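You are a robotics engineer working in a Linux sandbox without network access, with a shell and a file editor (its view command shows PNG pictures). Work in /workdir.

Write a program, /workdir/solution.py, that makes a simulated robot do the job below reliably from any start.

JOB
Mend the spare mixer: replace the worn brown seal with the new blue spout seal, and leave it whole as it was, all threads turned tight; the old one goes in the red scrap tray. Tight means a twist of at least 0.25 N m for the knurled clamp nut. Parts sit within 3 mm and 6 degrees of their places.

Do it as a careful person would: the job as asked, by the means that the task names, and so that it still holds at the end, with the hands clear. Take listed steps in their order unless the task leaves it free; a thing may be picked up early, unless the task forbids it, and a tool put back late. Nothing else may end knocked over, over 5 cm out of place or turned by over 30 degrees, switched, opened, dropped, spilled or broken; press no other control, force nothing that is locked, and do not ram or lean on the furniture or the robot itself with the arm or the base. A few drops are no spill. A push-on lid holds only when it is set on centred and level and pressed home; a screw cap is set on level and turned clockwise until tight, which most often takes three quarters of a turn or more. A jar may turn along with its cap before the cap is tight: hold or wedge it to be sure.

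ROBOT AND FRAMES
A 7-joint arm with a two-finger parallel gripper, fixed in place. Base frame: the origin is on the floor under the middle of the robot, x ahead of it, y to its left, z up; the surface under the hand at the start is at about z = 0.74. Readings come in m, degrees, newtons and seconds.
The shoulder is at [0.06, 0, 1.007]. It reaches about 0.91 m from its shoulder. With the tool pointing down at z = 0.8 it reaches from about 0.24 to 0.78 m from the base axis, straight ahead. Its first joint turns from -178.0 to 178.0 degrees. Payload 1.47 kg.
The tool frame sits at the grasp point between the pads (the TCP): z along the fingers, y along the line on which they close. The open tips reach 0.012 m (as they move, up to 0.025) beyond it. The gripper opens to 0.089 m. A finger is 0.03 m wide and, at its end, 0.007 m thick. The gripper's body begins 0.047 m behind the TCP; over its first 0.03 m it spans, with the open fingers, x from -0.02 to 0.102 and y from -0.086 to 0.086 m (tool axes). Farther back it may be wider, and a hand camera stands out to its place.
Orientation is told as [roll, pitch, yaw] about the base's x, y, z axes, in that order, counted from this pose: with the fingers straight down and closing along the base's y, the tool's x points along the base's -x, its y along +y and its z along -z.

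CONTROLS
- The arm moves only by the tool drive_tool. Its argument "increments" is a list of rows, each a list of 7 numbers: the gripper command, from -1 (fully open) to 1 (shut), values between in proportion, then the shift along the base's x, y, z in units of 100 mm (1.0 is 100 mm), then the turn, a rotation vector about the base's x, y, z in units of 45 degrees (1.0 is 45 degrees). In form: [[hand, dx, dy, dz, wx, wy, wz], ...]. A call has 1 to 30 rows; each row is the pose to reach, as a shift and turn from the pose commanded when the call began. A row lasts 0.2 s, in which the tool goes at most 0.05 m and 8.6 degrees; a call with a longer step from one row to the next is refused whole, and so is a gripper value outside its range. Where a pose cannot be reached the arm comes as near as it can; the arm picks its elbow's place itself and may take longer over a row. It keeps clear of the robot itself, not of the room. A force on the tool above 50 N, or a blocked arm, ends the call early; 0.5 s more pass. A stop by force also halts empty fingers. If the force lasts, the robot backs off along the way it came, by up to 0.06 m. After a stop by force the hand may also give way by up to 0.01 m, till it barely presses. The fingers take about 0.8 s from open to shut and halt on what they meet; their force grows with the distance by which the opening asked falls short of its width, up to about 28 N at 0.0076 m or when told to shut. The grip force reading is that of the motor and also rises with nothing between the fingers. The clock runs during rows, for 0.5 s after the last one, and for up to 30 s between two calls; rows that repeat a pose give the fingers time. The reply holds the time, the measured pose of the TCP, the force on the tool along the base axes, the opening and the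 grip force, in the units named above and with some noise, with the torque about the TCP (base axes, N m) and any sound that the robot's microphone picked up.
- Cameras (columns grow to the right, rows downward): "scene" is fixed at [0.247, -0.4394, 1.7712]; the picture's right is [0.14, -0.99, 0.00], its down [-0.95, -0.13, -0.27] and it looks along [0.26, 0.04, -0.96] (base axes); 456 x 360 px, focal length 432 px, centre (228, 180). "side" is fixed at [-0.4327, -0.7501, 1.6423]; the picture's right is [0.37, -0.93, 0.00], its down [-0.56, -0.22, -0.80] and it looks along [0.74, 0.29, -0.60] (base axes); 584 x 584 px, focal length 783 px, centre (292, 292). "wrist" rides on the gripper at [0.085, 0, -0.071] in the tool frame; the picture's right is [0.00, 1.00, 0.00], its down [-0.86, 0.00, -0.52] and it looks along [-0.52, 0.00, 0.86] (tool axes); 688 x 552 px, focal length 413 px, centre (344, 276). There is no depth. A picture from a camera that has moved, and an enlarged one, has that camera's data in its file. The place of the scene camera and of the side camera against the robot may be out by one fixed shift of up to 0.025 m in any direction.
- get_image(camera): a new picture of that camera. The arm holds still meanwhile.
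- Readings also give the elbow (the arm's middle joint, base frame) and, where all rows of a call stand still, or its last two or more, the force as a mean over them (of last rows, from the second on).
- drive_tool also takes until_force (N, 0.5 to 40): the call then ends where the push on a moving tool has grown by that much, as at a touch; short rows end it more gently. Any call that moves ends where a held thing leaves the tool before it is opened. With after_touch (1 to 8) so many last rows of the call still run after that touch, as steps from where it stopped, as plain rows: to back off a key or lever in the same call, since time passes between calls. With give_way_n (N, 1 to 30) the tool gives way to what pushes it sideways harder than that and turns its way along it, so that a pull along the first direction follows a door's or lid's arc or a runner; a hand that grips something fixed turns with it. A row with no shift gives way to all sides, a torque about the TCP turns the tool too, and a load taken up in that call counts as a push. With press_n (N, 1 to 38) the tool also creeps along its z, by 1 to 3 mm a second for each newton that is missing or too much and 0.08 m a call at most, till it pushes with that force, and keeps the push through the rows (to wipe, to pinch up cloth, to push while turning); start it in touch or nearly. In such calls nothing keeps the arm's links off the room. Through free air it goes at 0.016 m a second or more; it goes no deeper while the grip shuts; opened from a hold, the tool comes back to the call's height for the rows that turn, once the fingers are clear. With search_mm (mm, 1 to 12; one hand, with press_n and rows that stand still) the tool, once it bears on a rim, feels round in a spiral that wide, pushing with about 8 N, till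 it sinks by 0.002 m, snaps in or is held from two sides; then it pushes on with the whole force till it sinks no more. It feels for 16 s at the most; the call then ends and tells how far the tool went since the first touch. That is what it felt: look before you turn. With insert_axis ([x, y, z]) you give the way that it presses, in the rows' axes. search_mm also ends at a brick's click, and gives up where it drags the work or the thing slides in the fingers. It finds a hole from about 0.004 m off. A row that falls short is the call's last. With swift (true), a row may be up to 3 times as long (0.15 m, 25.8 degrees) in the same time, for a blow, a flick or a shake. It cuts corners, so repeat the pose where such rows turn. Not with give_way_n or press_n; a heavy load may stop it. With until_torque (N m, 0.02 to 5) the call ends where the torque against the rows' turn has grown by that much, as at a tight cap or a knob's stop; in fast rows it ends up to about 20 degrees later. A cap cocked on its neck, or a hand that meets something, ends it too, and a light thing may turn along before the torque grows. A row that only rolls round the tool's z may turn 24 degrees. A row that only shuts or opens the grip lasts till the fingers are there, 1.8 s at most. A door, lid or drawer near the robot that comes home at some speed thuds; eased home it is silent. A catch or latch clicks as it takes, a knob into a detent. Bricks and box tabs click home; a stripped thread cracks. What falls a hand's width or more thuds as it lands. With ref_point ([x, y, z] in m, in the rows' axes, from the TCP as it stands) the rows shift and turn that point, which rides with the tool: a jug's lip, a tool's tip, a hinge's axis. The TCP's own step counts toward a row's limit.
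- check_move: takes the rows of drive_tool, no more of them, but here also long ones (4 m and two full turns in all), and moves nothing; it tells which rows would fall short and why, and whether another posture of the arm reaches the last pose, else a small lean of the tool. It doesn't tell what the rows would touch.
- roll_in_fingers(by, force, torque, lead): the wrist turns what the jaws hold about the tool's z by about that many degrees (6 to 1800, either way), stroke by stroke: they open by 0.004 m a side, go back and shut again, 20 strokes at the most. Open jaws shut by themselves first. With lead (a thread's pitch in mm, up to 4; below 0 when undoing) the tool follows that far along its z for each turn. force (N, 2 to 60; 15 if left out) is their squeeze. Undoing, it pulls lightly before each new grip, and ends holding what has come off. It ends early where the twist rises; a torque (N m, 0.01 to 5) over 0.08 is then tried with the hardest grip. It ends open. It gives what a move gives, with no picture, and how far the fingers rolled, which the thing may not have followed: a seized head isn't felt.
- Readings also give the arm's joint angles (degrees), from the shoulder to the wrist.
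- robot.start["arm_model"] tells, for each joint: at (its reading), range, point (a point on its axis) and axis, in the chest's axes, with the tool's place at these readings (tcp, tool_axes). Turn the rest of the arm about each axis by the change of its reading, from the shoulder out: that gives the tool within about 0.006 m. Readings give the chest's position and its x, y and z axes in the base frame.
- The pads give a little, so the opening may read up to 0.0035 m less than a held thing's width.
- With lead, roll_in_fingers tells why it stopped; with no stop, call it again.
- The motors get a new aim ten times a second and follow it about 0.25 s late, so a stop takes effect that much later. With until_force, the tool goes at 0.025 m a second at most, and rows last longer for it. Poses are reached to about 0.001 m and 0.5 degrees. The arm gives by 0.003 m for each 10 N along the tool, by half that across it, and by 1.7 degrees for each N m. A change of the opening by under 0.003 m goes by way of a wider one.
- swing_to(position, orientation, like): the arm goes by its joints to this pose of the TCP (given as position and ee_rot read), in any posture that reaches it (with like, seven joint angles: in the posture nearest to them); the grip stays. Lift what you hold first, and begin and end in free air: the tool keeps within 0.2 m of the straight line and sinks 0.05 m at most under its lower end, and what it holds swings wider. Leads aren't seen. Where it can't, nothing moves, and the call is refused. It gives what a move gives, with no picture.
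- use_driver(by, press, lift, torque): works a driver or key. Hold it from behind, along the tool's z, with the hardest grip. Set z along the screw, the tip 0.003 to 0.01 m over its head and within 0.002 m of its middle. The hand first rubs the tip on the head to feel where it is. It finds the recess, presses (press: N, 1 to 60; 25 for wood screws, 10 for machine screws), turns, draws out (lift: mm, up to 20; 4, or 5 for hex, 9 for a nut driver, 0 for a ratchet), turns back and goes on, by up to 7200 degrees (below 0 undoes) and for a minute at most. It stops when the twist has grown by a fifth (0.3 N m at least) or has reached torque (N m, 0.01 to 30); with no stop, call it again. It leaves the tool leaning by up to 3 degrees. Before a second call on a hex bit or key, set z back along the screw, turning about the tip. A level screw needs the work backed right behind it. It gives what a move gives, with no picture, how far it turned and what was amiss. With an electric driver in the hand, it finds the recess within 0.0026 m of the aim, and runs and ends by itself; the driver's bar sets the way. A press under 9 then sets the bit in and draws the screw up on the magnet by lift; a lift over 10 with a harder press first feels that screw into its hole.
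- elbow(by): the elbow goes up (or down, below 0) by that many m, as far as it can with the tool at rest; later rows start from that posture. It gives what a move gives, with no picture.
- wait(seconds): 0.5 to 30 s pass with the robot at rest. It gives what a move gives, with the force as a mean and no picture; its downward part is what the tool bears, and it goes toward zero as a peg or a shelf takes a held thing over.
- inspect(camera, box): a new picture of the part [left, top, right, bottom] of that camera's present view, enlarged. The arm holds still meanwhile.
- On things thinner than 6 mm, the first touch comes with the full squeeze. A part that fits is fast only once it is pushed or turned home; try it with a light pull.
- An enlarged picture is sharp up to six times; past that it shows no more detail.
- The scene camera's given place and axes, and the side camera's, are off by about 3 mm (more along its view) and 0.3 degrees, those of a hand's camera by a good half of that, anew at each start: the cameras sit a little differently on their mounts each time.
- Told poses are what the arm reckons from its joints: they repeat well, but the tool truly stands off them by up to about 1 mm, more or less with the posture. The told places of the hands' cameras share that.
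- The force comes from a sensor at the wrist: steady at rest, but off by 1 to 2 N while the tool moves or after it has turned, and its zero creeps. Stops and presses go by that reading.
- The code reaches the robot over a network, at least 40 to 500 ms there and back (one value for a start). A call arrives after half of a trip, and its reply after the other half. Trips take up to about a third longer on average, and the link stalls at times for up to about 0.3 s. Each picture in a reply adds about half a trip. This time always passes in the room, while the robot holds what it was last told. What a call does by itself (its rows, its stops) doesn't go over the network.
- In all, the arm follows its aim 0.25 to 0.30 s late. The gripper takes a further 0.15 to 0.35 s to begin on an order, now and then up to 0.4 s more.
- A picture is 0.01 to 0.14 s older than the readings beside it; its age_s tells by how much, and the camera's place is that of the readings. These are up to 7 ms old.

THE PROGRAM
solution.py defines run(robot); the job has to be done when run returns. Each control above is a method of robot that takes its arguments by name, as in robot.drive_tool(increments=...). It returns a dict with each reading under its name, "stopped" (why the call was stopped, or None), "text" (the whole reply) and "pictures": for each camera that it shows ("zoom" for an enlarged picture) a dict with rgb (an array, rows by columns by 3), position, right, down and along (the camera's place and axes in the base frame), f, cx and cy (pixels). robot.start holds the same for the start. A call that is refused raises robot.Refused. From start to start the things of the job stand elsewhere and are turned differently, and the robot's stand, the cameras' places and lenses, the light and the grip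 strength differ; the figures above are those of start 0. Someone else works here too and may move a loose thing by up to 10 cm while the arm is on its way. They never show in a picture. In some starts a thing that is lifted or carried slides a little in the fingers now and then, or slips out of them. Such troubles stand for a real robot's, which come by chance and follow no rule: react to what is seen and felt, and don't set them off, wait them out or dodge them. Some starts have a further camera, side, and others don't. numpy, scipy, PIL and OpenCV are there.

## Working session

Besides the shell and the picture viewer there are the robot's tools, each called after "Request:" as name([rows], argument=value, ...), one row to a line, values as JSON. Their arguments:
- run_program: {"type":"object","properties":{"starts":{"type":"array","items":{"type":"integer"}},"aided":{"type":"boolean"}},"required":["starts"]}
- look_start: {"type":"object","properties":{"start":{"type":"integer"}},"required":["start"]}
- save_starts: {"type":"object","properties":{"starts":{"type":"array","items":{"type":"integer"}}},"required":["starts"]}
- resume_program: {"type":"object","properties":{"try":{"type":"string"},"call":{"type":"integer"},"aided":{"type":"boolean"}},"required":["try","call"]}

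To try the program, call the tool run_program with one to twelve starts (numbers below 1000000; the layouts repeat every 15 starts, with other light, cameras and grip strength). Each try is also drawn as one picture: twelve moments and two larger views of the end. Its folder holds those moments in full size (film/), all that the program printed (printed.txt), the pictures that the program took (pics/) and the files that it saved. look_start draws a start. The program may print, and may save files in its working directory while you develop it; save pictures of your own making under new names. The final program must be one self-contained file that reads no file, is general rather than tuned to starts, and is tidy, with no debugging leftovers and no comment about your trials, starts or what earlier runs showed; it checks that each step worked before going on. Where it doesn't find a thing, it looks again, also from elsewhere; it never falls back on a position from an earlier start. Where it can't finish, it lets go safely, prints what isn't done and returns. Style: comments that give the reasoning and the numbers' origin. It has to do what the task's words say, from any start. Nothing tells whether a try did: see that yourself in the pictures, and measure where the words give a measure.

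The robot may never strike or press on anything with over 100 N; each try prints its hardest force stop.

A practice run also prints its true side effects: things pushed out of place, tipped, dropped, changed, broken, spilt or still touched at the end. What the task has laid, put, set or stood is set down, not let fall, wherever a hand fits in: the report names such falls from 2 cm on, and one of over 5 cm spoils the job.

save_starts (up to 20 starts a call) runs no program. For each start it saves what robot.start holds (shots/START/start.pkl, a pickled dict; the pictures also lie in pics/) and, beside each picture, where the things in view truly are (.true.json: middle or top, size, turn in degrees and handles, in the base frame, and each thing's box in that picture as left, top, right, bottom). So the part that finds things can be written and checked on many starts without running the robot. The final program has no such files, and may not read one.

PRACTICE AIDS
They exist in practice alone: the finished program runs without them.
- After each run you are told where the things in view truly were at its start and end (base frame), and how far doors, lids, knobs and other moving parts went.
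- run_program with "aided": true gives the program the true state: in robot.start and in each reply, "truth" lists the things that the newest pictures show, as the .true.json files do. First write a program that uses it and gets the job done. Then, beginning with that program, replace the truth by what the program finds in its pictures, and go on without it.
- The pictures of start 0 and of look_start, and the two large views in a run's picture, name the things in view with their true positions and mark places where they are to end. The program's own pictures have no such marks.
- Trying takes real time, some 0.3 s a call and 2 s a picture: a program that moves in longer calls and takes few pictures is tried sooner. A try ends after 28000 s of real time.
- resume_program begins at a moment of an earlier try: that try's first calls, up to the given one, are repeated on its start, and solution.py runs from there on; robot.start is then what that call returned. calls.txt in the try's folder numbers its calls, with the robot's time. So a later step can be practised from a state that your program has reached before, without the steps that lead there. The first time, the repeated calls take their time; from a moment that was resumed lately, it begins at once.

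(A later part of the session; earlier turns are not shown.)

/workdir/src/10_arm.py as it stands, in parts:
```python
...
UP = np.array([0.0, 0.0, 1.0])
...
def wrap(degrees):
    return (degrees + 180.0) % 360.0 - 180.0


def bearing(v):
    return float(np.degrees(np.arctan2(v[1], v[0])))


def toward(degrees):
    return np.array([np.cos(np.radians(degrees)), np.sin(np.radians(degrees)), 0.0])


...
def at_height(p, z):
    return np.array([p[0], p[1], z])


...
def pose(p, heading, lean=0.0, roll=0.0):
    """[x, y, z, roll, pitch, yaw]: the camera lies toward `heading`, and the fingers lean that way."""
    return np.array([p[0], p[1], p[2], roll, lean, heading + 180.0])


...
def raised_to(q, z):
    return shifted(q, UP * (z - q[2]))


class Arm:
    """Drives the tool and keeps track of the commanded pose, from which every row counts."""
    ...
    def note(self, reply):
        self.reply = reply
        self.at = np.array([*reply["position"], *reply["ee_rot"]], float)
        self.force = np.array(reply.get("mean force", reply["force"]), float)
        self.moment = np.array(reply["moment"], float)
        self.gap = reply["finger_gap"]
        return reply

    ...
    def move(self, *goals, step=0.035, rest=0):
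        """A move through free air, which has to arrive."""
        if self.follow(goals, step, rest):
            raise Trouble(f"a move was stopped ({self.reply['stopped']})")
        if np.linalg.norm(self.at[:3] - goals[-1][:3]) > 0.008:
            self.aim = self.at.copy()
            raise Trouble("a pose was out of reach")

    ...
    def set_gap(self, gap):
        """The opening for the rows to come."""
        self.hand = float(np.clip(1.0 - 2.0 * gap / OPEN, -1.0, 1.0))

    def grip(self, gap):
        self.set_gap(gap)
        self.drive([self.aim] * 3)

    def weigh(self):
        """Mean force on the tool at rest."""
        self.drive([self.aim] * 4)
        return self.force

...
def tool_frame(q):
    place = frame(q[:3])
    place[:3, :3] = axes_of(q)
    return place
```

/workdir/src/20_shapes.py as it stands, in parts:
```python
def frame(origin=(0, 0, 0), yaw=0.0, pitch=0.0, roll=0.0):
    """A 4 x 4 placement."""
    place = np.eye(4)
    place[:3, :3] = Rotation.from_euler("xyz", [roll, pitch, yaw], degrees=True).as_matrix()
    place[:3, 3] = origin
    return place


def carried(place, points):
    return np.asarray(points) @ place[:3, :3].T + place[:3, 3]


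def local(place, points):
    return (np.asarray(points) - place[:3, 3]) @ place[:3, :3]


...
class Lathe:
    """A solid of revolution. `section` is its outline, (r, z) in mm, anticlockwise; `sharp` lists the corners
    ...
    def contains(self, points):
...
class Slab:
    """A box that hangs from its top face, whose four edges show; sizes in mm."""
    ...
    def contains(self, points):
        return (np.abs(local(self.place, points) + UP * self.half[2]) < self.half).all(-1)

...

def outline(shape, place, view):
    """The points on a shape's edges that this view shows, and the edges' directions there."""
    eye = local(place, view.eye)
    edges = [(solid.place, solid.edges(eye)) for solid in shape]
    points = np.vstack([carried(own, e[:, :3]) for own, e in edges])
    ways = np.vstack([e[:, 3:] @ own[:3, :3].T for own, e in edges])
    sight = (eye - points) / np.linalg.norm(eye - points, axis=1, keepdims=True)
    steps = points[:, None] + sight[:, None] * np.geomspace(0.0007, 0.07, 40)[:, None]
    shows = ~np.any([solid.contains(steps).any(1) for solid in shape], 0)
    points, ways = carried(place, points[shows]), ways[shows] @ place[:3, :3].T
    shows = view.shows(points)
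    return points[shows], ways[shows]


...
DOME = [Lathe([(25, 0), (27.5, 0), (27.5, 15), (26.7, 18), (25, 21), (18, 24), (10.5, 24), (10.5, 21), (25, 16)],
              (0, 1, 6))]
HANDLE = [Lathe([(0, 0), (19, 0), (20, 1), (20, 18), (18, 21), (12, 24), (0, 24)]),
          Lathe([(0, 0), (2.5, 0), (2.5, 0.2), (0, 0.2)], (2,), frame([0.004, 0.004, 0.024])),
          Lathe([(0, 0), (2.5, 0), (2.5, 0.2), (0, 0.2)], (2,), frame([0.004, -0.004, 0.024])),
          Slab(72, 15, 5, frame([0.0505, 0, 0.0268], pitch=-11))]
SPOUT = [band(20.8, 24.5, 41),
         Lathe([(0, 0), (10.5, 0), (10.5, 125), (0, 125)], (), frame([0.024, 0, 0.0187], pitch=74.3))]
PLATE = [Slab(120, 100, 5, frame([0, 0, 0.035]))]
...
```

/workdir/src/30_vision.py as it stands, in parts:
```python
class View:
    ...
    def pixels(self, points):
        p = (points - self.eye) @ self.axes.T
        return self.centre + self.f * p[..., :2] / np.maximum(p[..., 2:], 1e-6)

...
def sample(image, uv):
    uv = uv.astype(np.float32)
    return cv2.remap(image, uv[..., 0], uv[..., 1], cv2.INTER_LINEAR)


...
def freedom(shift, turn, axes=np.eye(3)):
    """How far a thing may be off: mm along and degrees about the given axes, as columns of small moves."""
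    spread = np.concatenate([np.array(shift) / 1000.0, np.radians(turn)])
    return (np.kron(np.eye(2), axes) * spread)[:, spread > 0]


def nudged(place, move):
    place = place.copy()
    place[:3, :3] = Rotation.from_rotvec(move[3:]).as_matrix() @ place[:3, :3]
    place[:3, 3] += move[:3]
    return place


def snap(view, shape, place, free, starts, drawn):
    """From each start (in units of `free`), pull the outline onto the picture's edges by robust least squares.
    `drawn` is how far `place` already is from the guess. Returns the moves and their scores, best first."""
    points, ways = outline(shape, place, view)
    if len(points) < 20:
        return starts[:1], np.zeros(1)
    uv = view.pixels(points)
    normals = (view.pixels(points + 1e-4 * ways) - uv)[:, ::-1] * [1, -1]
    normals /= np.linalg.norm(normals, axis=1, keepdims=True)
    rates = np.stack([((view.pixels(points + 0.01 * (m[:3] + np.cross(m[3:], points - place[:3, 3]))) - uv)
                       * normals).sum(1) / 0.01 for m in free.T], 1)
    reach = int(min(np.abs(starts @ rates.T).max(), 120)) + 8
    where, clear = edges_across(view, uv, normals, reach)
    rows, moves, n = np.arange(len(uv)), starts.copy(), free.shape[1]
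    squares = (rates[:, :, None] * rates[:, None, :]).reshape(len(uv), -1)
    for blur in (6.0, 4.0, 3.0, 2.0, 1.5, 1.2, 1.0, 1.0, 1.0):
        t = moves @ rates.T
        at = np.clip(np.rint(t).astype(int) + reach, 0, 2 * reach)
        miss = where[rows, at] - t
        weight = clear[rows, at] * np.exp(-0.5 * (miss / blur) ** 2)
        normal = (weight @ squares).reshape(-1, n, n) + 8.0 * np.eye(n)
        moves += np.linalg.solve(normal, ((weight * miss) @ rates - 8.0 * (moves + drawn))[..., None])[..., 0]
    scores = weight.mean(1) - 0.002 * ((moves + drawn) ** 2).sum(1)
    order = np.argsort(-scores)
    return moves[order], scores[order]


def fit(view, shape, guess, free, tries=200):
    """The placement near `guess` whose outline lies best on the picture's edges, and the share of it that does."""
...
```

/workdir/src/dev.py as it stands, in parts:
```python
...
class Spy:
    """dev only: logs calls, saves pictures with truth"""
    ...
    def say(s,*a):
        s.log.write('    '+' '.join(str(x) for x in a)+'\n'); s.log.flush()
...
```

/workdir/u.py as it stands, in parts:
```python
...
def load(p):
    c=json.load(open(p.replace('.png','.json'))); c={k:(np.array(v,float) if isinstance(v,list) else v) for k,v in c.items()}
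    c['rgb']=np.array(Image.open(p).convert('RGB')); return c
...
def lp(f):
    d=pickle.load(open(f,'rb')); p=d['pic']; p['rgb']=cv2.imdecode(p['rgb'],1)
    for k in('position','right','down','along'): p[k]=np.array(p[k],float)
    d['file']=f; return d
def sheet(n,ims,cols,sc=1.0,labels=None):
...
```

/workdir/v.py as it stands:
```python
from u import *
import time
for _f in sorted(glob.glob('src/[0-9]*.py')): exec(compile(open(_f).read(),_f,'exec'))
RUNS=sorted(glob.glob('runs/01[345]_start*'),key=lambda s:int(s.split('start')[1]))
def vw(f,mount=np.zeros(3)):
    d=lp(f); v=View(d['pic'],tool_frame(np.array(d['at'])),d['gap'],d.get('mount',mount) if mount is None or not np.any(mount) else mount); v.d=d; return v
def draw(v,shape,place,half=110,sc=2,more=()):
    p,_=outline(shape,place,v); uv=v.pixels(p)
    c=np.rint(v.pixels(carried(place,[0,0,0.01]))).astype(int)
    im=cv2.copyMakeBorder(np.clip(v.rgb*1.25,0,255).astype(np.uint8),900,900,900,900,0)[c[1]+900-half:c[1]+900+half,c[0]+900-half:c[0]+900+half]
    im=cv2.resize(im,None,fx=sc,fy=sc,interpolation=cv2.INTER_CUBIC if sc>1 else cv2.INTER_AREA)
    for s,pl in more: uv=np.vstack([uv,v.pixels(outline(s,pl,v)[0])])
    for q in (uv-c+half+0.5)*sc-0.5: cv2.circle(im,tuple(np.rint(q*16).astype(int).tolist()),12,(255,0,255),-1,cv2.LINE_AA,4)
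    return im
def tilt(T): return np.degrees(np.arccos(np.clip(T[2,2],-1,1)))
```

View /workdir/pics/a.png

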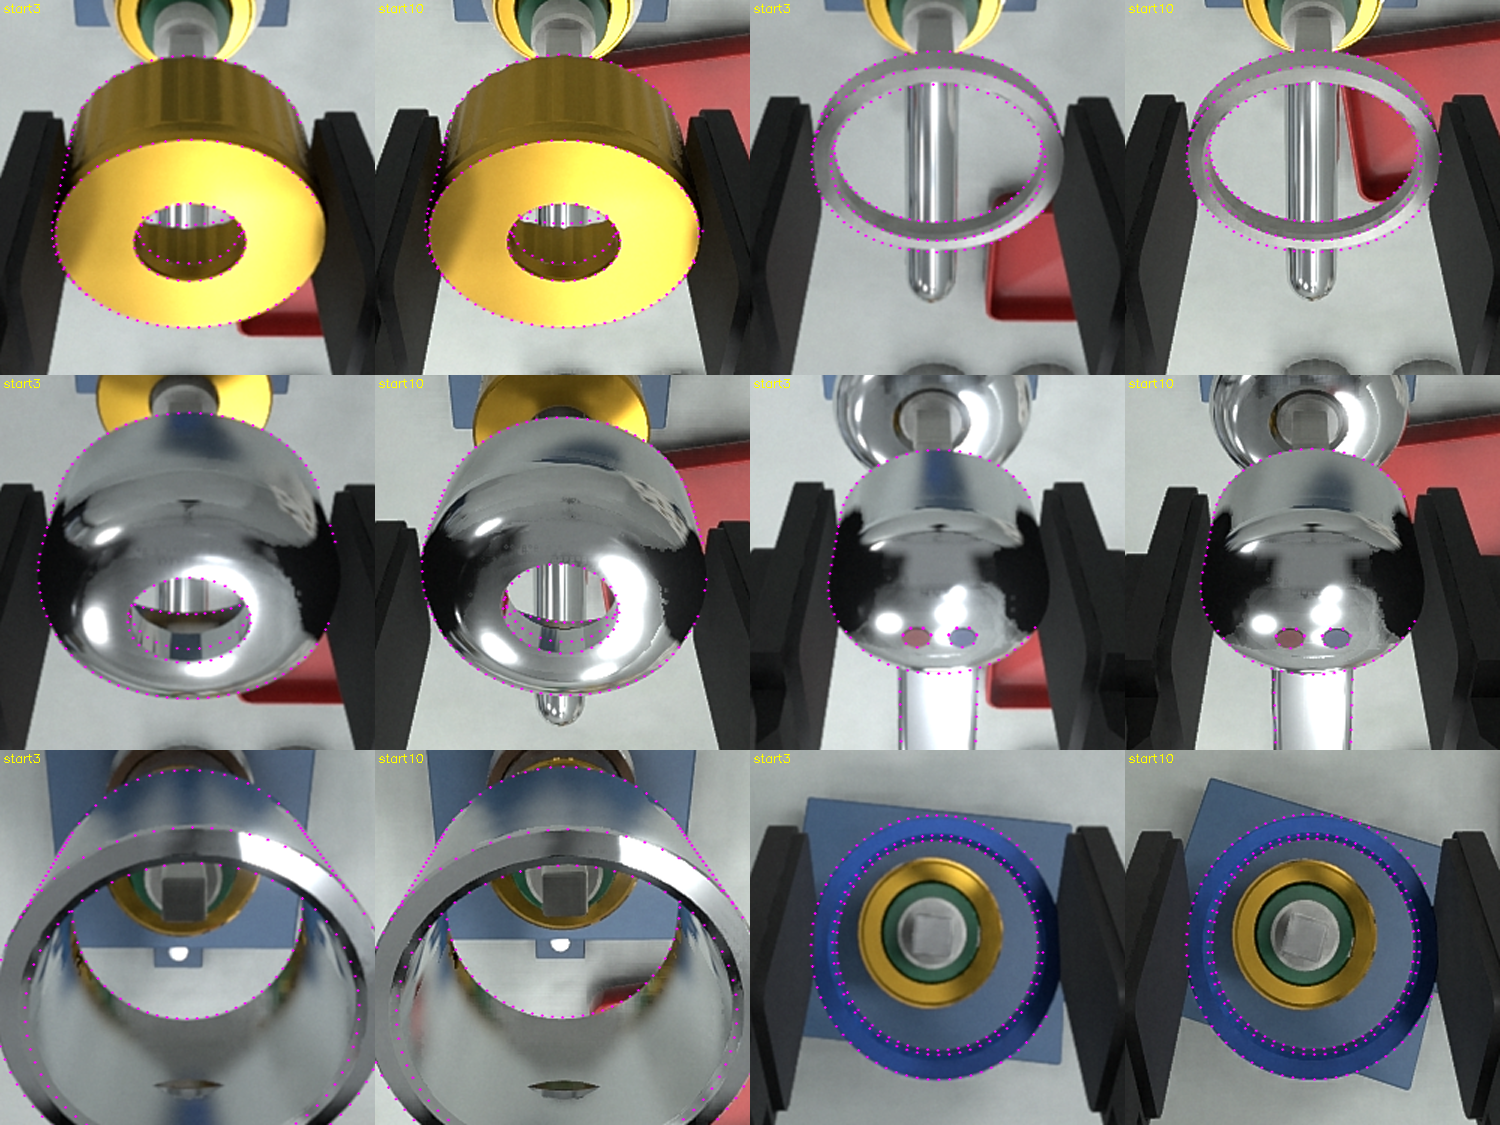

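```bash
cd /workdir && cat >> src/30_vision.py <<'E'


def hunt(view, shape, rest, centre, half, turns, keep=6):
    """Fits of a shape that lies as `rest` does, within `half` of `centre` and turned by any of `turns`.
    A grid of placements is scored by how well the picture's grain runs along the outline; the peaks are fitted."""
    gx, gy = view.slopes
    xx, yy, xy = (cv2.GaussianBlur(m.sum(2), (0, 0), 2.0) for m in (gx * gx, gy * gy, gx * gy))
    grain = np.dstack([xx - yy, 2 * xy]) / (xx + yy + 0.02)[..., None]
    line = np.arange(-half, half + 0.001, 0.004)
    grid = np.stack([*np.meshgrid(line, line), np.zeros((len(line),) * 2)], -1).reshape(-1, 3)
    scores, places = [], [frame(at_height(centre, 0), turn) @ rest for turn in turns]
    for place in places:
        points, ways = (a[::len(a) // 60 + 1] for a in outline(shape, place, view.eye))
        way = view.pixels(points + 1e-4 * ways) - view.pixels(points)
        angle = 2 * np.arctan2(way[:, 0], -way[:, 1])
        seen = sample(grain, view.pixels(grid[:, None] + points))
        scores.append((seen[..., 0] @ np.cos(angle) + seen[..., 1] @ np.sin(angle)) / len(points))
    scores = np.reshape(scores, (len(places), len(line), len(line)))
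    scores[scores < ndimage.maximum_filter(scores, (3, 5, 5))] = -1
    free = freedom([2.5, 2.5, 1], [1, 1, 3 * (len(places) > 1)])
    peaks = [divmod(i, len(grid)) for i in np.argsort(-scores, None)[:keep]]
    return sorted((fit(view, shape, frame(grid[j]) @ places[i], free, 60) for i, j in peaks), key=lambda f: -f[1])
E
python3 - <<'E'
import re
s=open('src/20_shapes.py').read()
s=s.replace('''def outline(shape, place, view):
    """The points on a shape's edges that this view shows, and the edges' directions there."""
    eye = local(place, view.eye)''','''def outline(shape, place, eye):
    """The points on a shape's edges that show from `eye`, and the edges' directions there."""
    eye = local(place, eye)''')
s=s.replace('''    points, ways = carried(place, points[shows]), ways[shows] @ place[:3, :3].T
    shows = view.shows(points)
    return points[shows], ways[shows]''','''    return carried(place, points[shows]), ways[shows] @ place[:3, :3].T''')
open('src/20_shapes.py','w').write(s)
s=open('src/30_vision.py').read()
s=s.replace('''    points, ways = outline(shape, place, view)
    if len(points) < 20:
        return starts[:1], np.zeros(1)
''','''    points, ways = outline(shape, place, view.eye)
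    shows = view.shows(points)
    if shows.mean() < 0.4:
        return starts[:1], np.zeros(1)
    points, ways = points[shows], ways[shows]
''')
open('src/30_vision.py','w').write(s)
s=open('v.py').read()
s=s.replace("p,_=outline(shape,place,v); uv=v.pixels(p)","p,_=outline(shape,place,v.eye); uv=v.pixels(p[v.shows(p)])").replace("outline(s,pl,v)","outline(s,pl,v.eye)")
s+='''
import copy
def placed(shape,pl):
    out=[copy.copy(s) for s in shape]
    for s in out: s.place=pl@s.place
    return out
def G(D,t,i=0): 
    fs=sorted(glob.glob(f'{D}/p*_{t}.pkl')); return fs[i] if fs else None
'''
open('v.py','w').write(s)
E
cat > t_mix.py <<'E'
from v import *
TOP=placed(DOME,frame(UP*-0.026))+HANDLE
MIX=PLATE+placed(TOP,frame(UP*0.154))+placed(SPOUT,frame(UP*0.076))+[Lathe([(0,35),(24.5,35),(24.5,128),(0,128)])]
ims=[]
for D in RUNS:
    v=vw(G(D,'over')); d=v.d['T']['dome cover']; M=at_height(d['centre'],0.74); t0=time.time()
    c=v.eye+v.axes[2]*(0.775-v.eye[2])/v.axes[2,2]
    r=hunt(v,PLATE,frame(UP*0.74),c,0.25,range(0,180,6))
    rr=sorted([fit(v,MIX,T@frame(yaw=y),freedom([2,2,1],[0,0,2]),40) for T,_ in r[:3] for y in(0,180)],key=lambda f:-f[1])
    T=rr[0][0]
    s=f"{D[9:]} {time.time()-t0:.1f}s {np.round([x[1] for x in r[:3]],2)} {np.round([x[1] for x in rr[:3]],2)} {np.round((T[:3,3]-M)*1000,1)} {wrap(bearing(T[:,0])+90-d['yaw']):.1f}"
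    for i in (0,2):
        w=vw(G(D,'mixer',i))
        for sh,z in((PLATE,0),(TOP,0.154)):
            F,sc=fit(w,sh,T@frame(UP*z),freedom([2,2,2],[0,0,1]))
            s+=f" |{np.round(w.tool[:3,:3].T@(F[:3,3]-M-UP*z)*1000,1)} {wrap(bearing(F[:,0])+90-d['yaw']):.1f} {sc:.2f}"
        if D[-2:]=='t3': ims.append(draw(w,MIX,F@frame(-UP*0.154),260,1))
    if D[-2:]=='t3': ims.append(draw(v,MIX,T,173,1.5))
    print(s)
sheet('a.png',ims,3)
E
python3 t_mix.py | tr -s ' '
```

```text
start0 5.4s [0.69 0.58 0.5 ] [0.51 0.32 0.16] [0.4 1.5 0.1] 0.4 |[ 0.5 -1.3 -0. ] 0.1 0.67 |[-0.8 -1.6 1.1] -0.4 0.64 |[-1.3 -2. -0.4] 0.2 0.75 |[-1. -1.2 0.9] -0.4 0.64
start1 4.3s [0.71 0.55 0.55] [0.54 0.37 0.18] [ 0.8 -0.2 0.1] -0.2 |[ 0.4 -1.1 -0.9] -0.2 0.62 |[-1.1 -1.3 -1. ] 0.3 0.65 |[-2.7 -0.2 -1.1] -0.1 0.73 |[-2.7 -0.6 -0.5] -0.8 0.66
start3 3.8s [0.6 0.55 0.55] [0.46 0.31 0.18] [ 2.3 -2.6 -0.1] -0.2 |[ 2.7 3.1 -0.3] -0.1 0.62 |[-0.4 2.8 -0.8] -0.3 0.55 |[-0.8 2.7 -0.4] -0.1 0.73 |[-0.8 2.2 0.6] -0.8 0.66
start4 5.0s [0.63 0.58 0.57] [0.22 0.22 0.2 ] [152. 189.8 0. ] 14.5 |[ -26.4 -235.4 4.3] 14.5 0.52 |[ -27.2 -240.7 -0.4] 14.5 0.00 |[ 26.7 241.6 0.3] 14.5 0.00 |[ 26.4 240.8 0.3] 14.5 0.00
start5 4.0s [0.6 0.52 0.5 ] [0.47 0.29 0.15] [-0.8 2.3 0.2] -0.1 |[-1.6 0.5 -1.2] -0.1 0.62 |[-0.7 0.2 -1.5] -0.4 0.60 |[ 0.1 -2.4 -1.7] -0.0 0.73 |[ 0.4 -2.3 -1.1] -0.7 0.59
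start6 5.4s [0.56 0.5 0.41] [0.55 0.36 0.19] [ 0.1 -0.3 0.1] -0.3 |[-1.4 0.3 0.5] 0.1 0.63 |[-1.9 0.3 0.6] -0.3 0.61 |[-0.4 0.1 0. ] 0.2 0.67 |[-1.5 -0.3 0.6] -0.6 0.60
start7 4.8s [0.57 0.49 0.49] [0.51 0.33 0.14] [-0.6 -1.8 0.4] -0.5 |[ 2.9 0.6 -2.1] -0.2 0.61 |[-0.9 0.3 -2.6] -0.6 0.63 |[ 2.1 -0.4 -2.5] -0.2 0.70 |[-1.6 -0.3 -1.8] -0.9 0.63
start8 6.4s [0.69 0.61 0.6 ] [0.49 0.33 0.27] [ 0. -0.2 -0.1] -0.1 |[-0.1 1.2 -0.3] -0.1 0.63 |[-1. 1.2 -0. ] -0.5 0.61 |[ 0.5 0.2 -0.6] -0.1 0.74 |[-0.5 0.6 0.6] -0.6 0.66
start9 5.1s [0.62 0.51 0.48] [0.55 0.36 0.19] [0.2 0.3 0. ] -0.3 |[-1.8 -0.6 -0.7] 0.0 0.64 |[-2.6 -0.4 0.2] 0.5 0.66 |[-0.4 0.8 -0.8] 0.0 0.73 |[-1.5 1.1 -0.3] -0.6 0.64
start10 4.9s [0.66 0.53 0.49] [0.5 0.35 0.14] [-1.2 -1.5 0.2] 0.1 |[-1.6 2.5 -1.5] 0.2 0.62 |[-2.1 2.1 -1. ] 0.7 0.61 |[ 0.2 0.9 -1.8] 0.2 0.74 |[-1. 0.7 -1. ] -0.4 0.67
start11 4.4s [0.66 0.55 0.53] [0.54 0.33 0.2 ] [1.9 3.3 0.4] -0.2 |[-1. -1.9 -0. ] -0.1 0.64 |[-1.3 -1.6 0.4] -0.6 0.63 |[-0.1 -3. -0.6] -0.1 0.74 |[ 0.8 -2.5 -0.4] 0.3 0.60
start12 4.8s [0.63 0.55 0.48] [0.51 0.32 0.25] [-1.9 -2.4 0.2] 0.2 |[-1.6 -0.7 -1.2] 0.1 0.60 |[-1.7 -0.7 -1.1] -0.3 0.65 |[ 1.7 -2.3 -1.6] 0.0 0.72 |[-1.3 -2.5 -1.1] -0.5 0.61
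start13 4.3s [0.68 0.65 0.58] [0.52 0.36 0.19] [1.7 1.3 0.6] 0.1 |[-0.4 -1.9 -2.1] 0.1 0.64 |[-0.3 -1.4 -1.3] -0.4 0.69 |[ 1.6 -0.6 -2.2] 0.1 0.74 |[ 0.2 -0.5 -1.4] 0.6 0.69
```

View /workdir/pics/a.png

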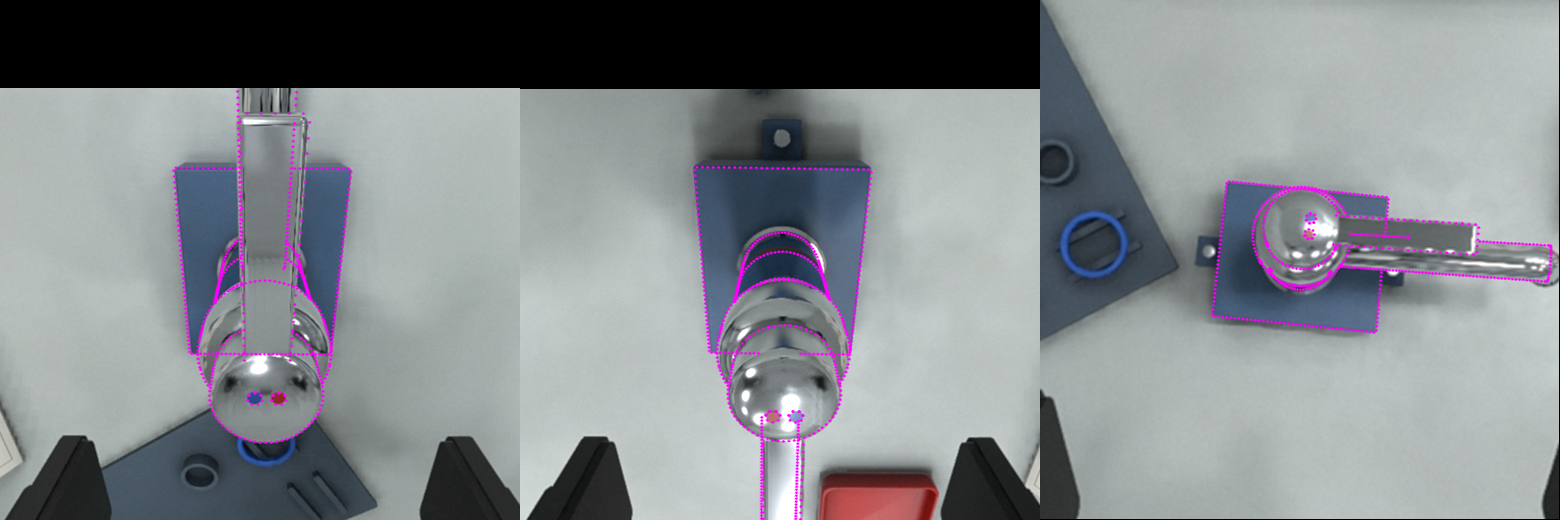

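```bash
cd /workdir && python3 - <<'E'
s=open('src/30_vision.py').read()
s=s.replace('''        seen = sample(grain, view.pixels(grid[:, None] + points))
''','''        x, y, z = np.float32(view.axes @ grid.T)[..., None] + np.float32(view.axes @ (points - view.eye).T)[:, None]
        z = np.maximum(z, 1e-3) / np.float32(view.f)
        seen = cv2.remap(grain, x / z + float(view.centre[0]), y / z + float(view.centre[1]), cv2.INTER_NEAREST)
''').replace("angle = 2 * np.arctan2(way[:, 0], -way[:, 1])","angle = np.float32(2 * np.arctan2(way[:, 0], -way[:, 1]))")
open('src/30_vision.py','w').write(s)
E
cat > t_tab.py <<'E'
from v import *
TOP=placed(DOME,frame(UP*-0.026))+HANDLE
MIX=PLATE+placed(TOP,frame(UP*0.154))+placed(SPOUT[1:],frame(UP*0.076))+[Lathe([(0,35),(24.5,35),(24.5,128),(0,128)])]
TRAY=[Slab(110,110,22,frame(UP*0.022))]
def body(shape):
    g=np.mgrid[-0.06:0.17:0.003,-0.06:0.06:0.003,0.0025:0.07:0.005].reshape(3,-1).T
    return g[np.any([s.contains(g) for s in shape],0)]
Z=frame(UP*0.74)
J=[('mix',MIX,'over',Z,range(0,360,6),None),('tray',TRAY,'over',Z,range(0,90,6),'red scrap tray'),('tray',TRAY,'tray_old',Z,range(0,90,6),'red scrap tray'),('new',SEAL,'over2',frame(UP*0.756),[0],'blue spout seal'),('new',SEAL,'lay_new',frame(UP*0.756),[0],'blue spout seal'),('old',SEAL,'lay_old',frame(UP*0.744),[0],'worn brown seal'),
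('nut',NUT,'park',Z,[0],'knurled clamp nut'),('ring',RING,'park',Z,[0],'slide ring'),('dome',DOME,'park',Z,[0],'dome cover'),('handle',HANDLE,'park',Z,range(0,360,6),'mixer handle'),('spout',SPOUT,'park',frame(UP*0.7443,pitch=10),range(0,360,4),'swivel spout')]
for n,sh,tag,rest,turns,name in J:
    B=body(sh); R=[]; t0=time.time()
    for D in RUNS[:-1]:
        v=vw(G(D,tag)); d=v.d['T'][name or 'dome cover']; C=np.array(d['centre'])
        r=hunt(v,sh,rest,C+[0.03,0.02,0],0.2 if n=='mix' else 0.14,turns)
        T=r[0][0]; off=dict(handle=0.033,spout=0.073).get(n,0)
        e=np.linalg.norm((carried(T,[off,0,0])-C)[:2])*1000
        other=[s for F,s in r if np.linalg.norm(F[:2,3]-T[:2,3])>0.008]
        white=np.median(vw(G(D,'over')).rgb.reshape(-1,3),0)
        p=carried(T,B); p=p[v.shows(p)][:30000]; c=np.median(sample(v.rgb,v.pixels(p)[None])[0],0)/white
        R.append([e,r[0][1],max(other+[0]),c[0]/c[1],c[2]/c[1],c[1]])
    R=np.array(R); print(n,tag,'%.1fs'%((time.time()-t0)/12),'err',np.round(R[:,0]).astype(int),'score',np.round(R[:,1]*100).astype(int),'2nd max %.2f'%R[:,2].max())
    ok=R[:,0]<8; print('    r/g b/g g',np.round(R[ok,3:].min(0),2),np.round(R[ok,3:].max(0),2))
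E
python3 t_tab.py | tr -s ' '; grep -o "J3=[-0-9.]*" runs/014_start3/log.txt | awk 'NR%8==0' | tr '\n' ' '
```

```text
mix over 4.0s err [2 1 3 1 3 1 1 1 1 2 4 4] score [52 55 46 44 49 55 52 50 56 52 58 54] 2nd max 0.25
 r/g b/g g [0.99 1.03 0.66] [1.01 1.08 0.73]
J3=18.6 J3=15.5 J3=12.3 J3=22.7 J3=28.9 J3=-19.1 J3=28.9 J3=-18.8 J3=22.5 J3=23.2 J3=24.7 J3=25.7 J3=25.1 J3=38.5 J3=-5.5 J3=25.7 J3=14.3 Traceback (most recent call last):
  File "/workdir/t_tab.py", line 14, in <module>
    v=vw(G(D,tag)); d=v.d['T'][name or 'dome cover']; C=np.array(d['centre'])
                      ~~~~~~~~^^^^^^^^^^^^^^^^^^^^^^
KeyError: 'red scrap tray'
```

```bash
cd /workdir && sed -i "s/d=v.d\['T'\]\[name or 'dome cover'\]; C=np.array(d\['centre'\])/d=v.d['T'].get(name or 'dome cover') or v.d['T']['mixer scrap']; C=np.array(d.get('centre') or d['top'])/; s/in J:/in J[1:]:/" t_tab.py && python3 t_tab.py | tr -s ' '
```

```text
tray over 0.4s err [ 5 2 5 2 4 2 1 2 3 3 6 157] score [77 77 78 75 49 49 49 74 49 64 64 47] 2nd max 0.49
 r/g b/g g [1.69 1.01 0.43] [2.31 1.02 0.54]
tray tray_old 0.4s err [ 1 8 3 10 2 0 2 10 1 7 165 153] score [81 77 80 76 79 76 80 73 79 77 95 87] 2nd max 0.82
 r/g b/g g [2.22 0.91 0.27] [3.11 0.98 0.37]
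new over2 0.3s err [ 2 1 161 170 194 1 127 71 2 3 103 131] score [70 77 35 38 27 75 59 26 72 67 55 45] 2nd max 0.41
 r/g b/g g [0.56 1.81 0.44] [0.6 1.94 0.59]
new lay_new 0.4s err [1 2 3 3 3 1 3 2 1 2 3 2] score [71 68 73 67 67 65 66 69 72 73 70 70] 2nd max 0.20
 r/g b/g g [0.54 1.85 0.37] [0.58 1.96 0.47]
old lay_old 0.4s err [ 1 1 4 2 34 1 2 2 0 2 2 2] score [66 60 61 63 11 57 62 63 65 68 66 71] 2nd max 0.35
 r/g b/g g [1.39 0.79 0.39] [1.43 0.82 0.52]
nut park 0.4s err [ 4 1 3 1 151 2 2 0 1 3 5 3] score [75 79 72 70 44 73 76 75 77 76 77 77] 2nd max 0.61
 r/g b/g g [1.3 0.31 0.53] [1.33 0.35 0.71]
ring park 0.3s err [3 1 4 1 3 1 1 0 2 2 4 3] score [88 93 91 92 90 93 91 92 91 92 91 90] 2nd max 0.72
 r/g b/g g [1.01 0.99 1.11] [1.04 1.01 1.51]
dome park 0.3s err [3 2 4 1 3 1 1 0 1 2 4 3] score [56 48 50 41 54 46 51 54 54 52 57 53] 2nd max 0.49
 r/g b/g g [0.98 1.01 0.67] [1. 1.03 0.9 ]
handle park 0.8s err [ 2 100 103 99 3 102 101 1 1 3 3 100] score [46 40 42 38 42 42 43 46 45 45 40 43] 2nd max 0.44
 r/g b/g g [1. 1.03 0.73] [1.01 1.04 0.91]
spout park 1.1s err [5 2 2 2 4 2 2 2 3 1 6 4] score [63 52 59 55 61 62 59 56 48 61 62 59] 2nd max 0.47
 r/g b/g g [0.99 1.01 0.73] [1. 1.03 0.97]
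```

```bash
cd /workdir && cat >> v.py <<'E'
def tune(make,p,data,steps,rounds=3):
    """coordinate search of shape parameters; data = [view, pose, free]"""
    p=np.array(p,float)
    def ev(p,upd=False):
        sh=make(*p); tot=[]
        for d in data:
            v,T,free=d; m,s=snap(v,sh,T,free,np.zeros((1,free.shape[1])),0)
            if upd: d[1]=nudged(T,free@m[0])
            tot.append(s[0])
        return np.mean(tot)
    for d in data: d[1]=fit(d[0],make(*p),d[1],d[2])[0]
    print('start',ev(p,True))
    for r in range(rounds):
        for i,st in enumerate(steps):
            if not st: continue
            c=[p+np.eye(len(p))[i]*st*k*0.6**r for k in(-2,-1,0,1,2)]
            p=c[int(np.argmax([ev(q) for q in c]))]; s=ev(p,True)
        print(np.round(p,2).tolist(),round(s,3))
    return p
E
cat > t_lever.py <<'E'
from v import *
def make(z0,z1,x1,w,dx,dy,zc,r2,z2):
    L=np.hypot(x1-17,z1-z0)
    return [Lathe([(0, 0), (19, 0), (20, 1), (20, zc), (r2, z2), (12, 24), (0, 24)]),
      *[Lathe([(0, 0), (2.5, 0), (2.5, 0.2), (0, 0.2)], (2,), frame([dx/1e3, s*dy/1e3, 0.024])) for s in(1,-1)],
      Slab(L, w, 5, frame([(17+x1)/2e3, 0, (z0+z1)/2e3], pitch=-np.degrees(np.arctan2(z1-z0,x1-17))))]
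data=[]
for D in RUNS[:12:2]:
    v=vw(G(D,'top')); d=v.d['T']['dome cover']; M=frame(at_height(d['centre'],0.894),d['yaw']-90)
    for t,i in(('top',0),('mixer',0),('mixer',1),('mixer',2)): data.append([vw(G(D,t,i)),M,freedom([2,2,2],[0,0,1])])
    for t in('park','lay_handle'): data.append([vw(G(D,t)),M@frame([0.12,-0.26,-0.154]),freedom([3,3,1],[0,0,1])])
p=tune(make,[20.3,33.7,86,15,4,4,18,18,21],data,[1.5,0.7,0.5,0.4,0.2,0.15,0.6,0.3,0.3],4)
sheet('a.png',[draw(v,make(*p),T,h,240/h) for (v,T,_),h in zip(data[:6],[240,240,240,160,120,160])],3)
E
python3 t_lever.py
```

```text
start 0.5702681575950521
[20.3, 33.0, 85.0, 15.0, 4.0, 4.0, 18.6, 18.6, 21.0] 0.597
[19.4, 33.42, 85.0, 15.0, 4.0, 4.0, 18.24, 18.6, 20.82] 0.603
[19.94, 33.42, 85.0, 15.0, 4.0, 4.0, 18.46, 18.71, 20.82] 0.601
[19.62, 33.72, 85.0, 14.91, 4.0, 3.97, 18.33, 18.71, 20.82] 0.606
```

View /workdir/pics/a.png

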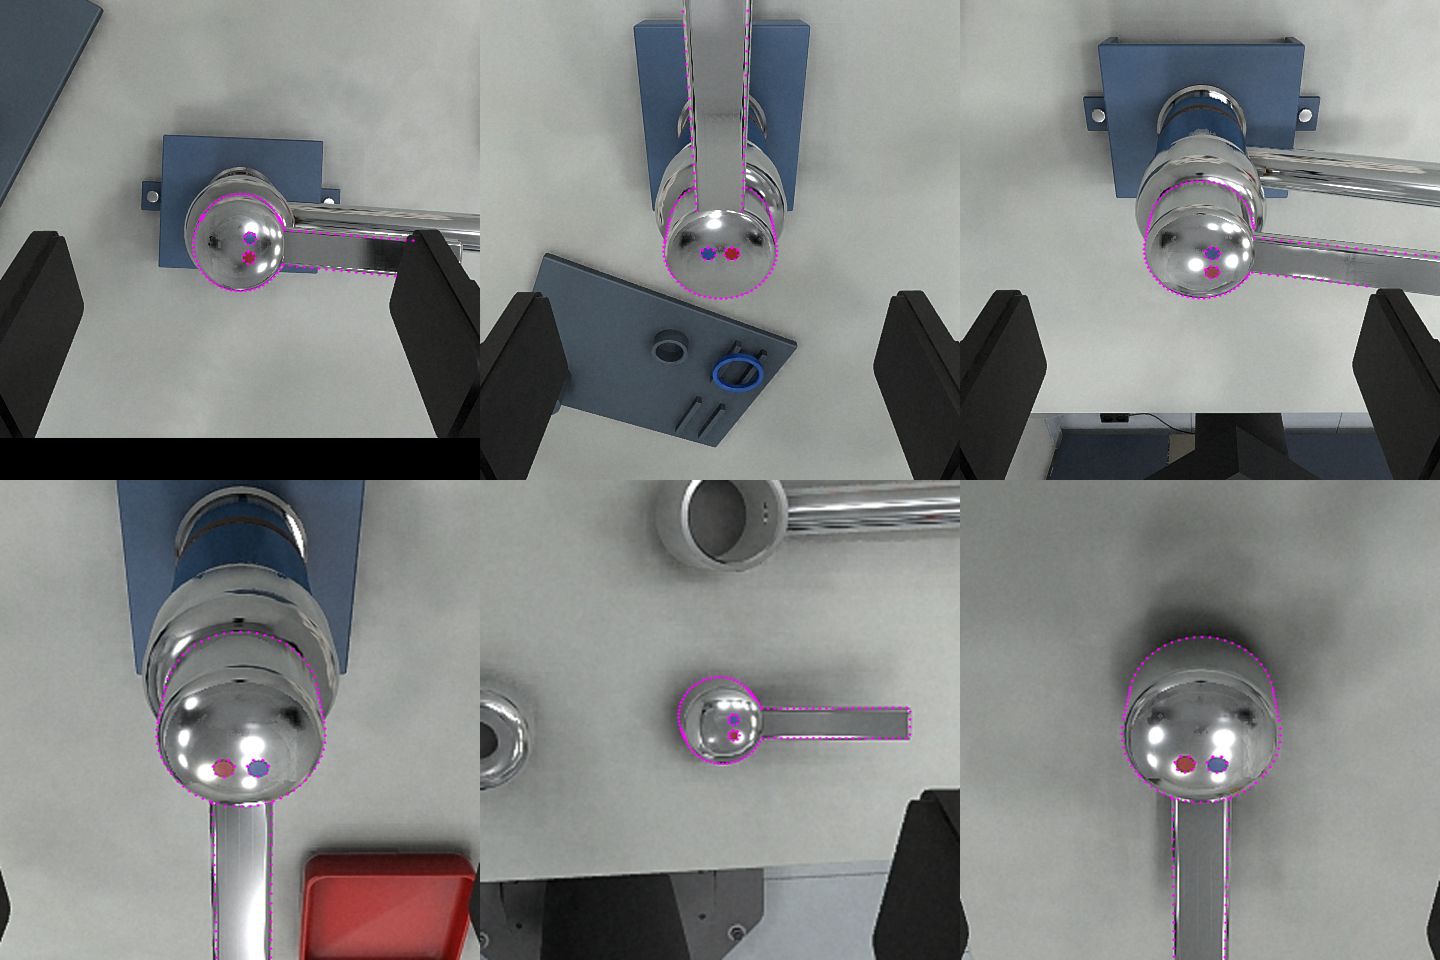

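```bash
cd /workdir && cat > t_bare.py <<'E'
from v import *
ims=[]
for D in RUNS[:12]:
    v=vw(G(D,'park')); g=np.sqrt(sum((cv2.GaussianBlur(s,(0,0),1.0)**2).sum(2) for s in v.slopes))
    print(D[9:],np.round([np.median(g),np.median(v.rgb)],3),end='; ')
    im=v.rgb.astype(np.uint8).copy(); im[g>0.12]=(0,255,255); im[g>0.2]=(255,0,255); ims.append(im)
sheet('a.png',ims,4,0.6)
d=lp('runs/015_start13/p017_ztop_handle.pkl'); print({k:(x.shape if k=='rgb' else x) for k,x in d['pic'].items()})
for i in range(0,20,3):
    s=pickle.load(open(f'shots/{i}/start.pkl','rb')); p=s['pictures']['wrist']; T=tool_frame(np.array([*s['position'],*s['ee_rot']])); print(np.round(local(T,p['position']),4),np.round(T[:3,:3].T@p['along'],3),p['f'],p['rgb'].shape)
E
python3 t_bare.py
```

```text
start0 [3.90e-02 1.26e+02]; start1 [5.20e-02 1.39e+02]; start3 [3.4e-02 1.3e+02]; start4 [4.80e-02 1.03e+02]; start5 [3.10e-02 1.07e+02]; start6 [6.70e-02 1.26e+02]; start7 [6.00e-02 1.26e+02]; start8 [4.60e-02 1.11e+02]; start9 [3.10e-02 1.18e+02]; start10 [3.50e-02 1.32e+02]; start11 [4.10e-02 1.24e+02]; start12 [3.90e-02 1.06e+02]; {'position': array([0.671 , 0.0703, 1.0806]), 'right': array([ 1.158e-01, -9.933e-01,  6.000e-04]), 'down': array([-0.9933, -0.1158,  0.0062]), 'along': array([-0.0061, -0.0013, -1.    ]), 'f': 1304.1, 'cx': 345.6, 'cy': 277.6, 'age_s': 0.1, 'rgb': (552, 688, 3)}
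[ 0.0844 -0.0002 -0.0717] [-0.516  0.002  0.857] 413.4 (552, 688, 3)
[ 0.085  -0.0004 -0.0713] [-0.517  0.001  0.856] 413.4 (552, 688, 3)
[ 0.0856  0.0001 -0.0715] [-0.519  0.     0.855] 413.4 (552, 688, 3)
[ 0.0847  0.0002 -0.0716] [-0.518  0.003  0.856] 413.4 (552, 688, 3)
[ 0.0853 -0.0006 -0.0716] [-0.518 -0.001  0.855] 413.4 (552, 688, 3)
[ 0.0854 -0.0001 -0.0715] [-0.517 -0.001  0.856] 413.4 (552, 688, 3)
[ 0.0854 -0.0002 -0.0714] [-0.517  0.001  0.856] 413.4 (552, 688, 3)
```

View /workdir/pics/a.png

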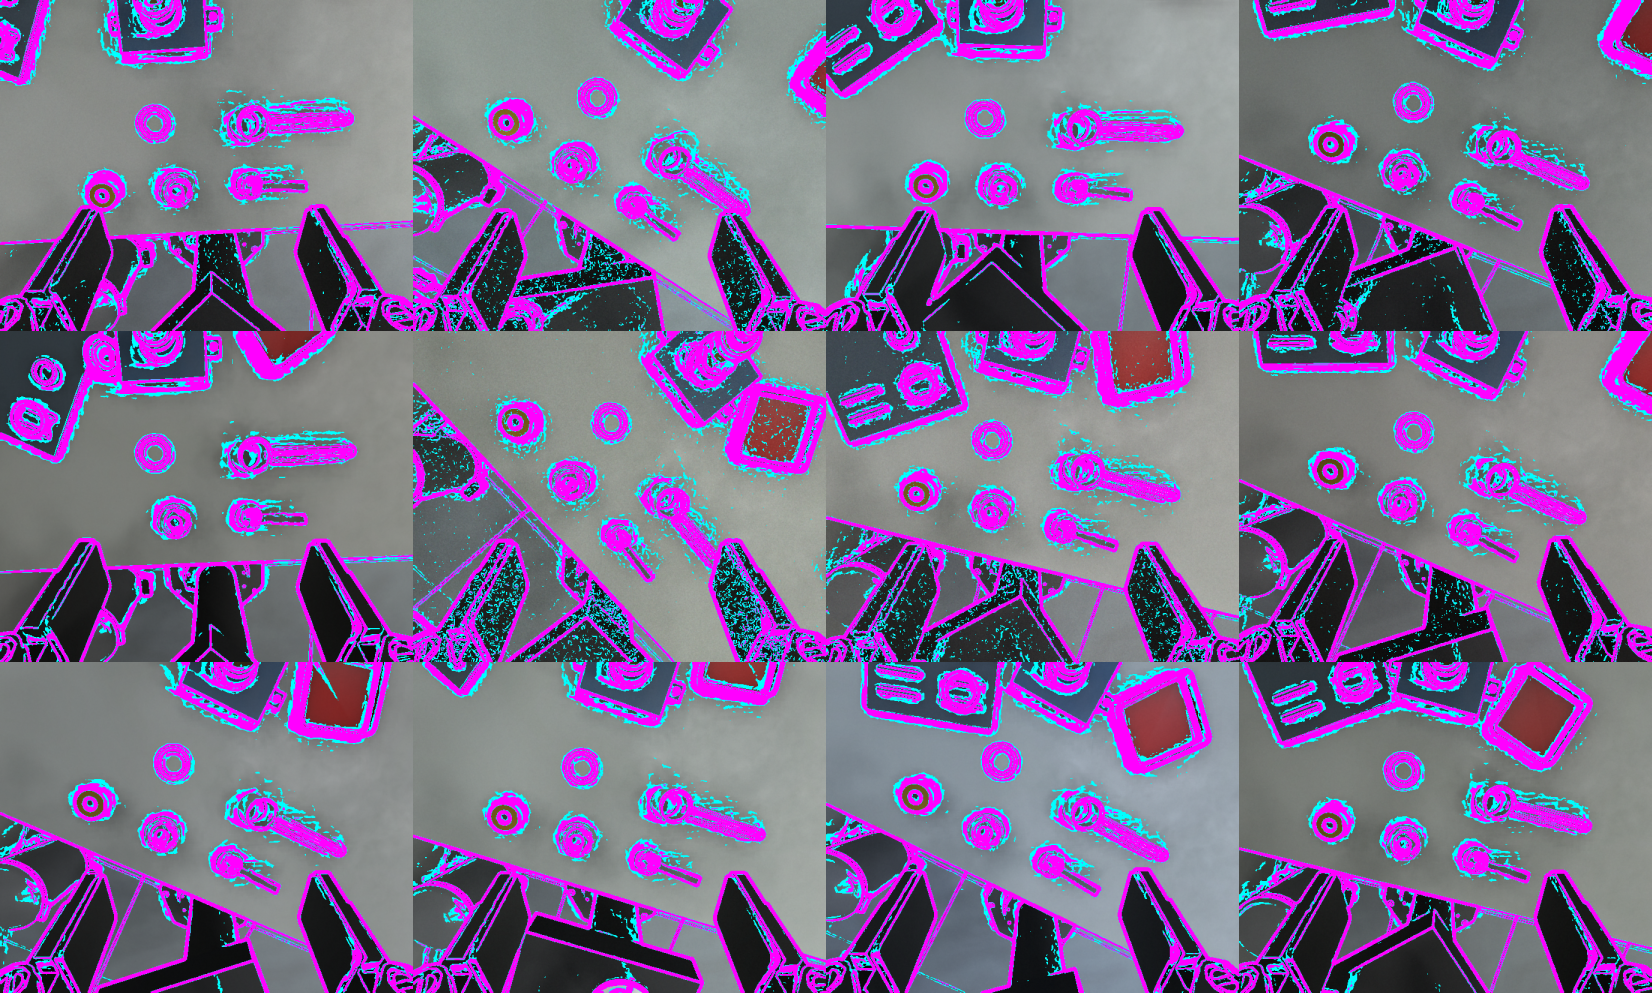

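```bash
cd /workdir && grep -rh -i -A3 "check" runs/00*/printed.txt | head -12 | cut -c1-400; grep -rh "left the\|leaves\|thud" runs/014_start5/log.txt | cut -c1-420
```

```text
109 move<take t210.4 [0.5445,-0.4142,0.9603] [0.1,0.0,-135.0] F[1.9,0.6,3.2] M[-0.05,0.19,0.01] g0.0/22.6 J3=13.5 ['heard: thud','stopped in row 3: the held thing left the tool; the commanded pose is now the measured one']
    TROUBLE nut a move was stopped (stopped in row 3: the held thing left the tool; the commanded pose is now the measured one)
110 weigh t212.0 [0.5428,-0.4161,0.9577] [-0.3,-0.2,-135.2] F[0.31,-0.09,0.57] M[0.02,0.03,0.0] g0.0/23.0 J3=13.3 ['heard: thud']
167  t305.4 [0.5555,-0.4563,0.8876] [-0.3,45.1,137.1] F[-1.8,-0.3,0.7] M[0.07,-0.12,0.12] g0.0436/0.0 J3=-2.8 ['stopped in row 15: the held thing left the tool; the commanded pose is now the measured one']
```

```bash
cd /workdir && cat > src/t1.py <<'E'
def run(robot):
    robot=Spy(robot); a=Arm(robot)
    def tr(name):
        robot.tag='x'; robot.get_image(camera='wrist'); robot.say(robot.T[name])
    for rows in ([[-1,0,0,1,0,0,0]],[[-1,0,0,1,0,0,0],[-1,3,0,1,0,0,0]],[[-1,0,0,0,0,0,2.5]]):
        r=robot.check_move(increments=rows); robot.say({k:v for k,v in r.items() if k!='text'})
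    M=np.array([0.67,0.12,0]); H=90; U=-toward(H)
    r=a.note(robot.roll_in_fingers(by=200,torque=0.45,lead=1.5)); robot.say({k:v for k,v in r.items() if k!='text'}); tr('swivel spout')
    a.aim=a.at.copy(); a.grip(0.07)
    a.move(raised_to(a.aim,0.96)); a.set_gap(0.05); a.move(pose(M+0.1*U+UP*0.96,H),pose(M+0.1*U+UP*0.868,H)); a.grip(0.0205); a.weigh(); a.grip(0.05); tr('swivel spout')
    a.move(raised_to(a.aim,0.96)); tr('knurled clamp nut')
    for b in ([200,200,500,500],[200,200,540,470],[300,300,400,400]):
        p=robot.inspect(camera='wrist',box=b)['pictures']['zoom']; robot.say(p['f'],p['cx'],p['cy'],p['rgb'].shape)
E
cat src/10_arm.py src/dev.py src/t1.py > solution.py
```

```text
(no output)
```

Request:
resume_program(try="016_start2", call=302, aided=true)

```text
start 2: the program ran to its end; ended at 671 s after 17 calls; force stops 0; side effects: none; picture: runs/018_start2/film.png
truly, at the start (base frame, m): blue spout seal middle [0.636, 0.338, 0.759], turned -121.0 degrees; swivel spout middle [0.67, 0.05, 0.847], turned 0.0 degrees; slide ring middle [0.67, 0.12, 0.86], turned 0.0 degrees; knurled clamp nut middle [0.67, 0.12, 0.874], turned 0.0 degrees; dome cover middle [0.67, 0.12, 0.88], turned 0.0 degrees; mixer handle middle [0.67, 0.087, 0.911], turned 0.0 degrees; worn brown seal middle [0.67, 0.12, 0.813], turned 0.0 degrees; mixer scrap top [0.765, -0.145, 0.744], turned -90.0 degrees
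truly, at the end (base frame, m): blue spout seal middle [0.67, 0.121, 0.813], turned -142.0 degrees; swivel spout middle [0.668, 0.05, 0.847], turned -1.0 degrees; mixer cartridge middle [0.67, 0.12, 0.876], turned 0.0 degrees; knurled clamp nut middle [0.67, 0.12, 0.874], turned 150.0 degrees; dome cover middle [0.499, 0.049, 0.752], turned -1.0 degrees; mixer handle middle [0.5, -0.082, 0.757], turned 0.0 degrees; worn brown seal middle [0.765, -0.145, 0.747], turned -23.0 degrees; mixer scrap top [0.765, -0.145, 0.744], turned -90.0 degrees; red scrap tray middle [0.765, -0.145, 0.751], turned -90.0 degrees; filter housing middle [0.675, -0.315, 0.805], turned -90.0 degrees; filter housing middle [0.765, -0.315, 0.805], turned -90.0 degrees; mixer parts board middle [0.731, 0.337, 0.762], turned -121.0 degrees; mixer leaflet middle [1.063, 0.042, 0.873], turned -90.0 degrees; filter housing middle [0.855, -0.315, 0.805], turned -90.0 degrees
```

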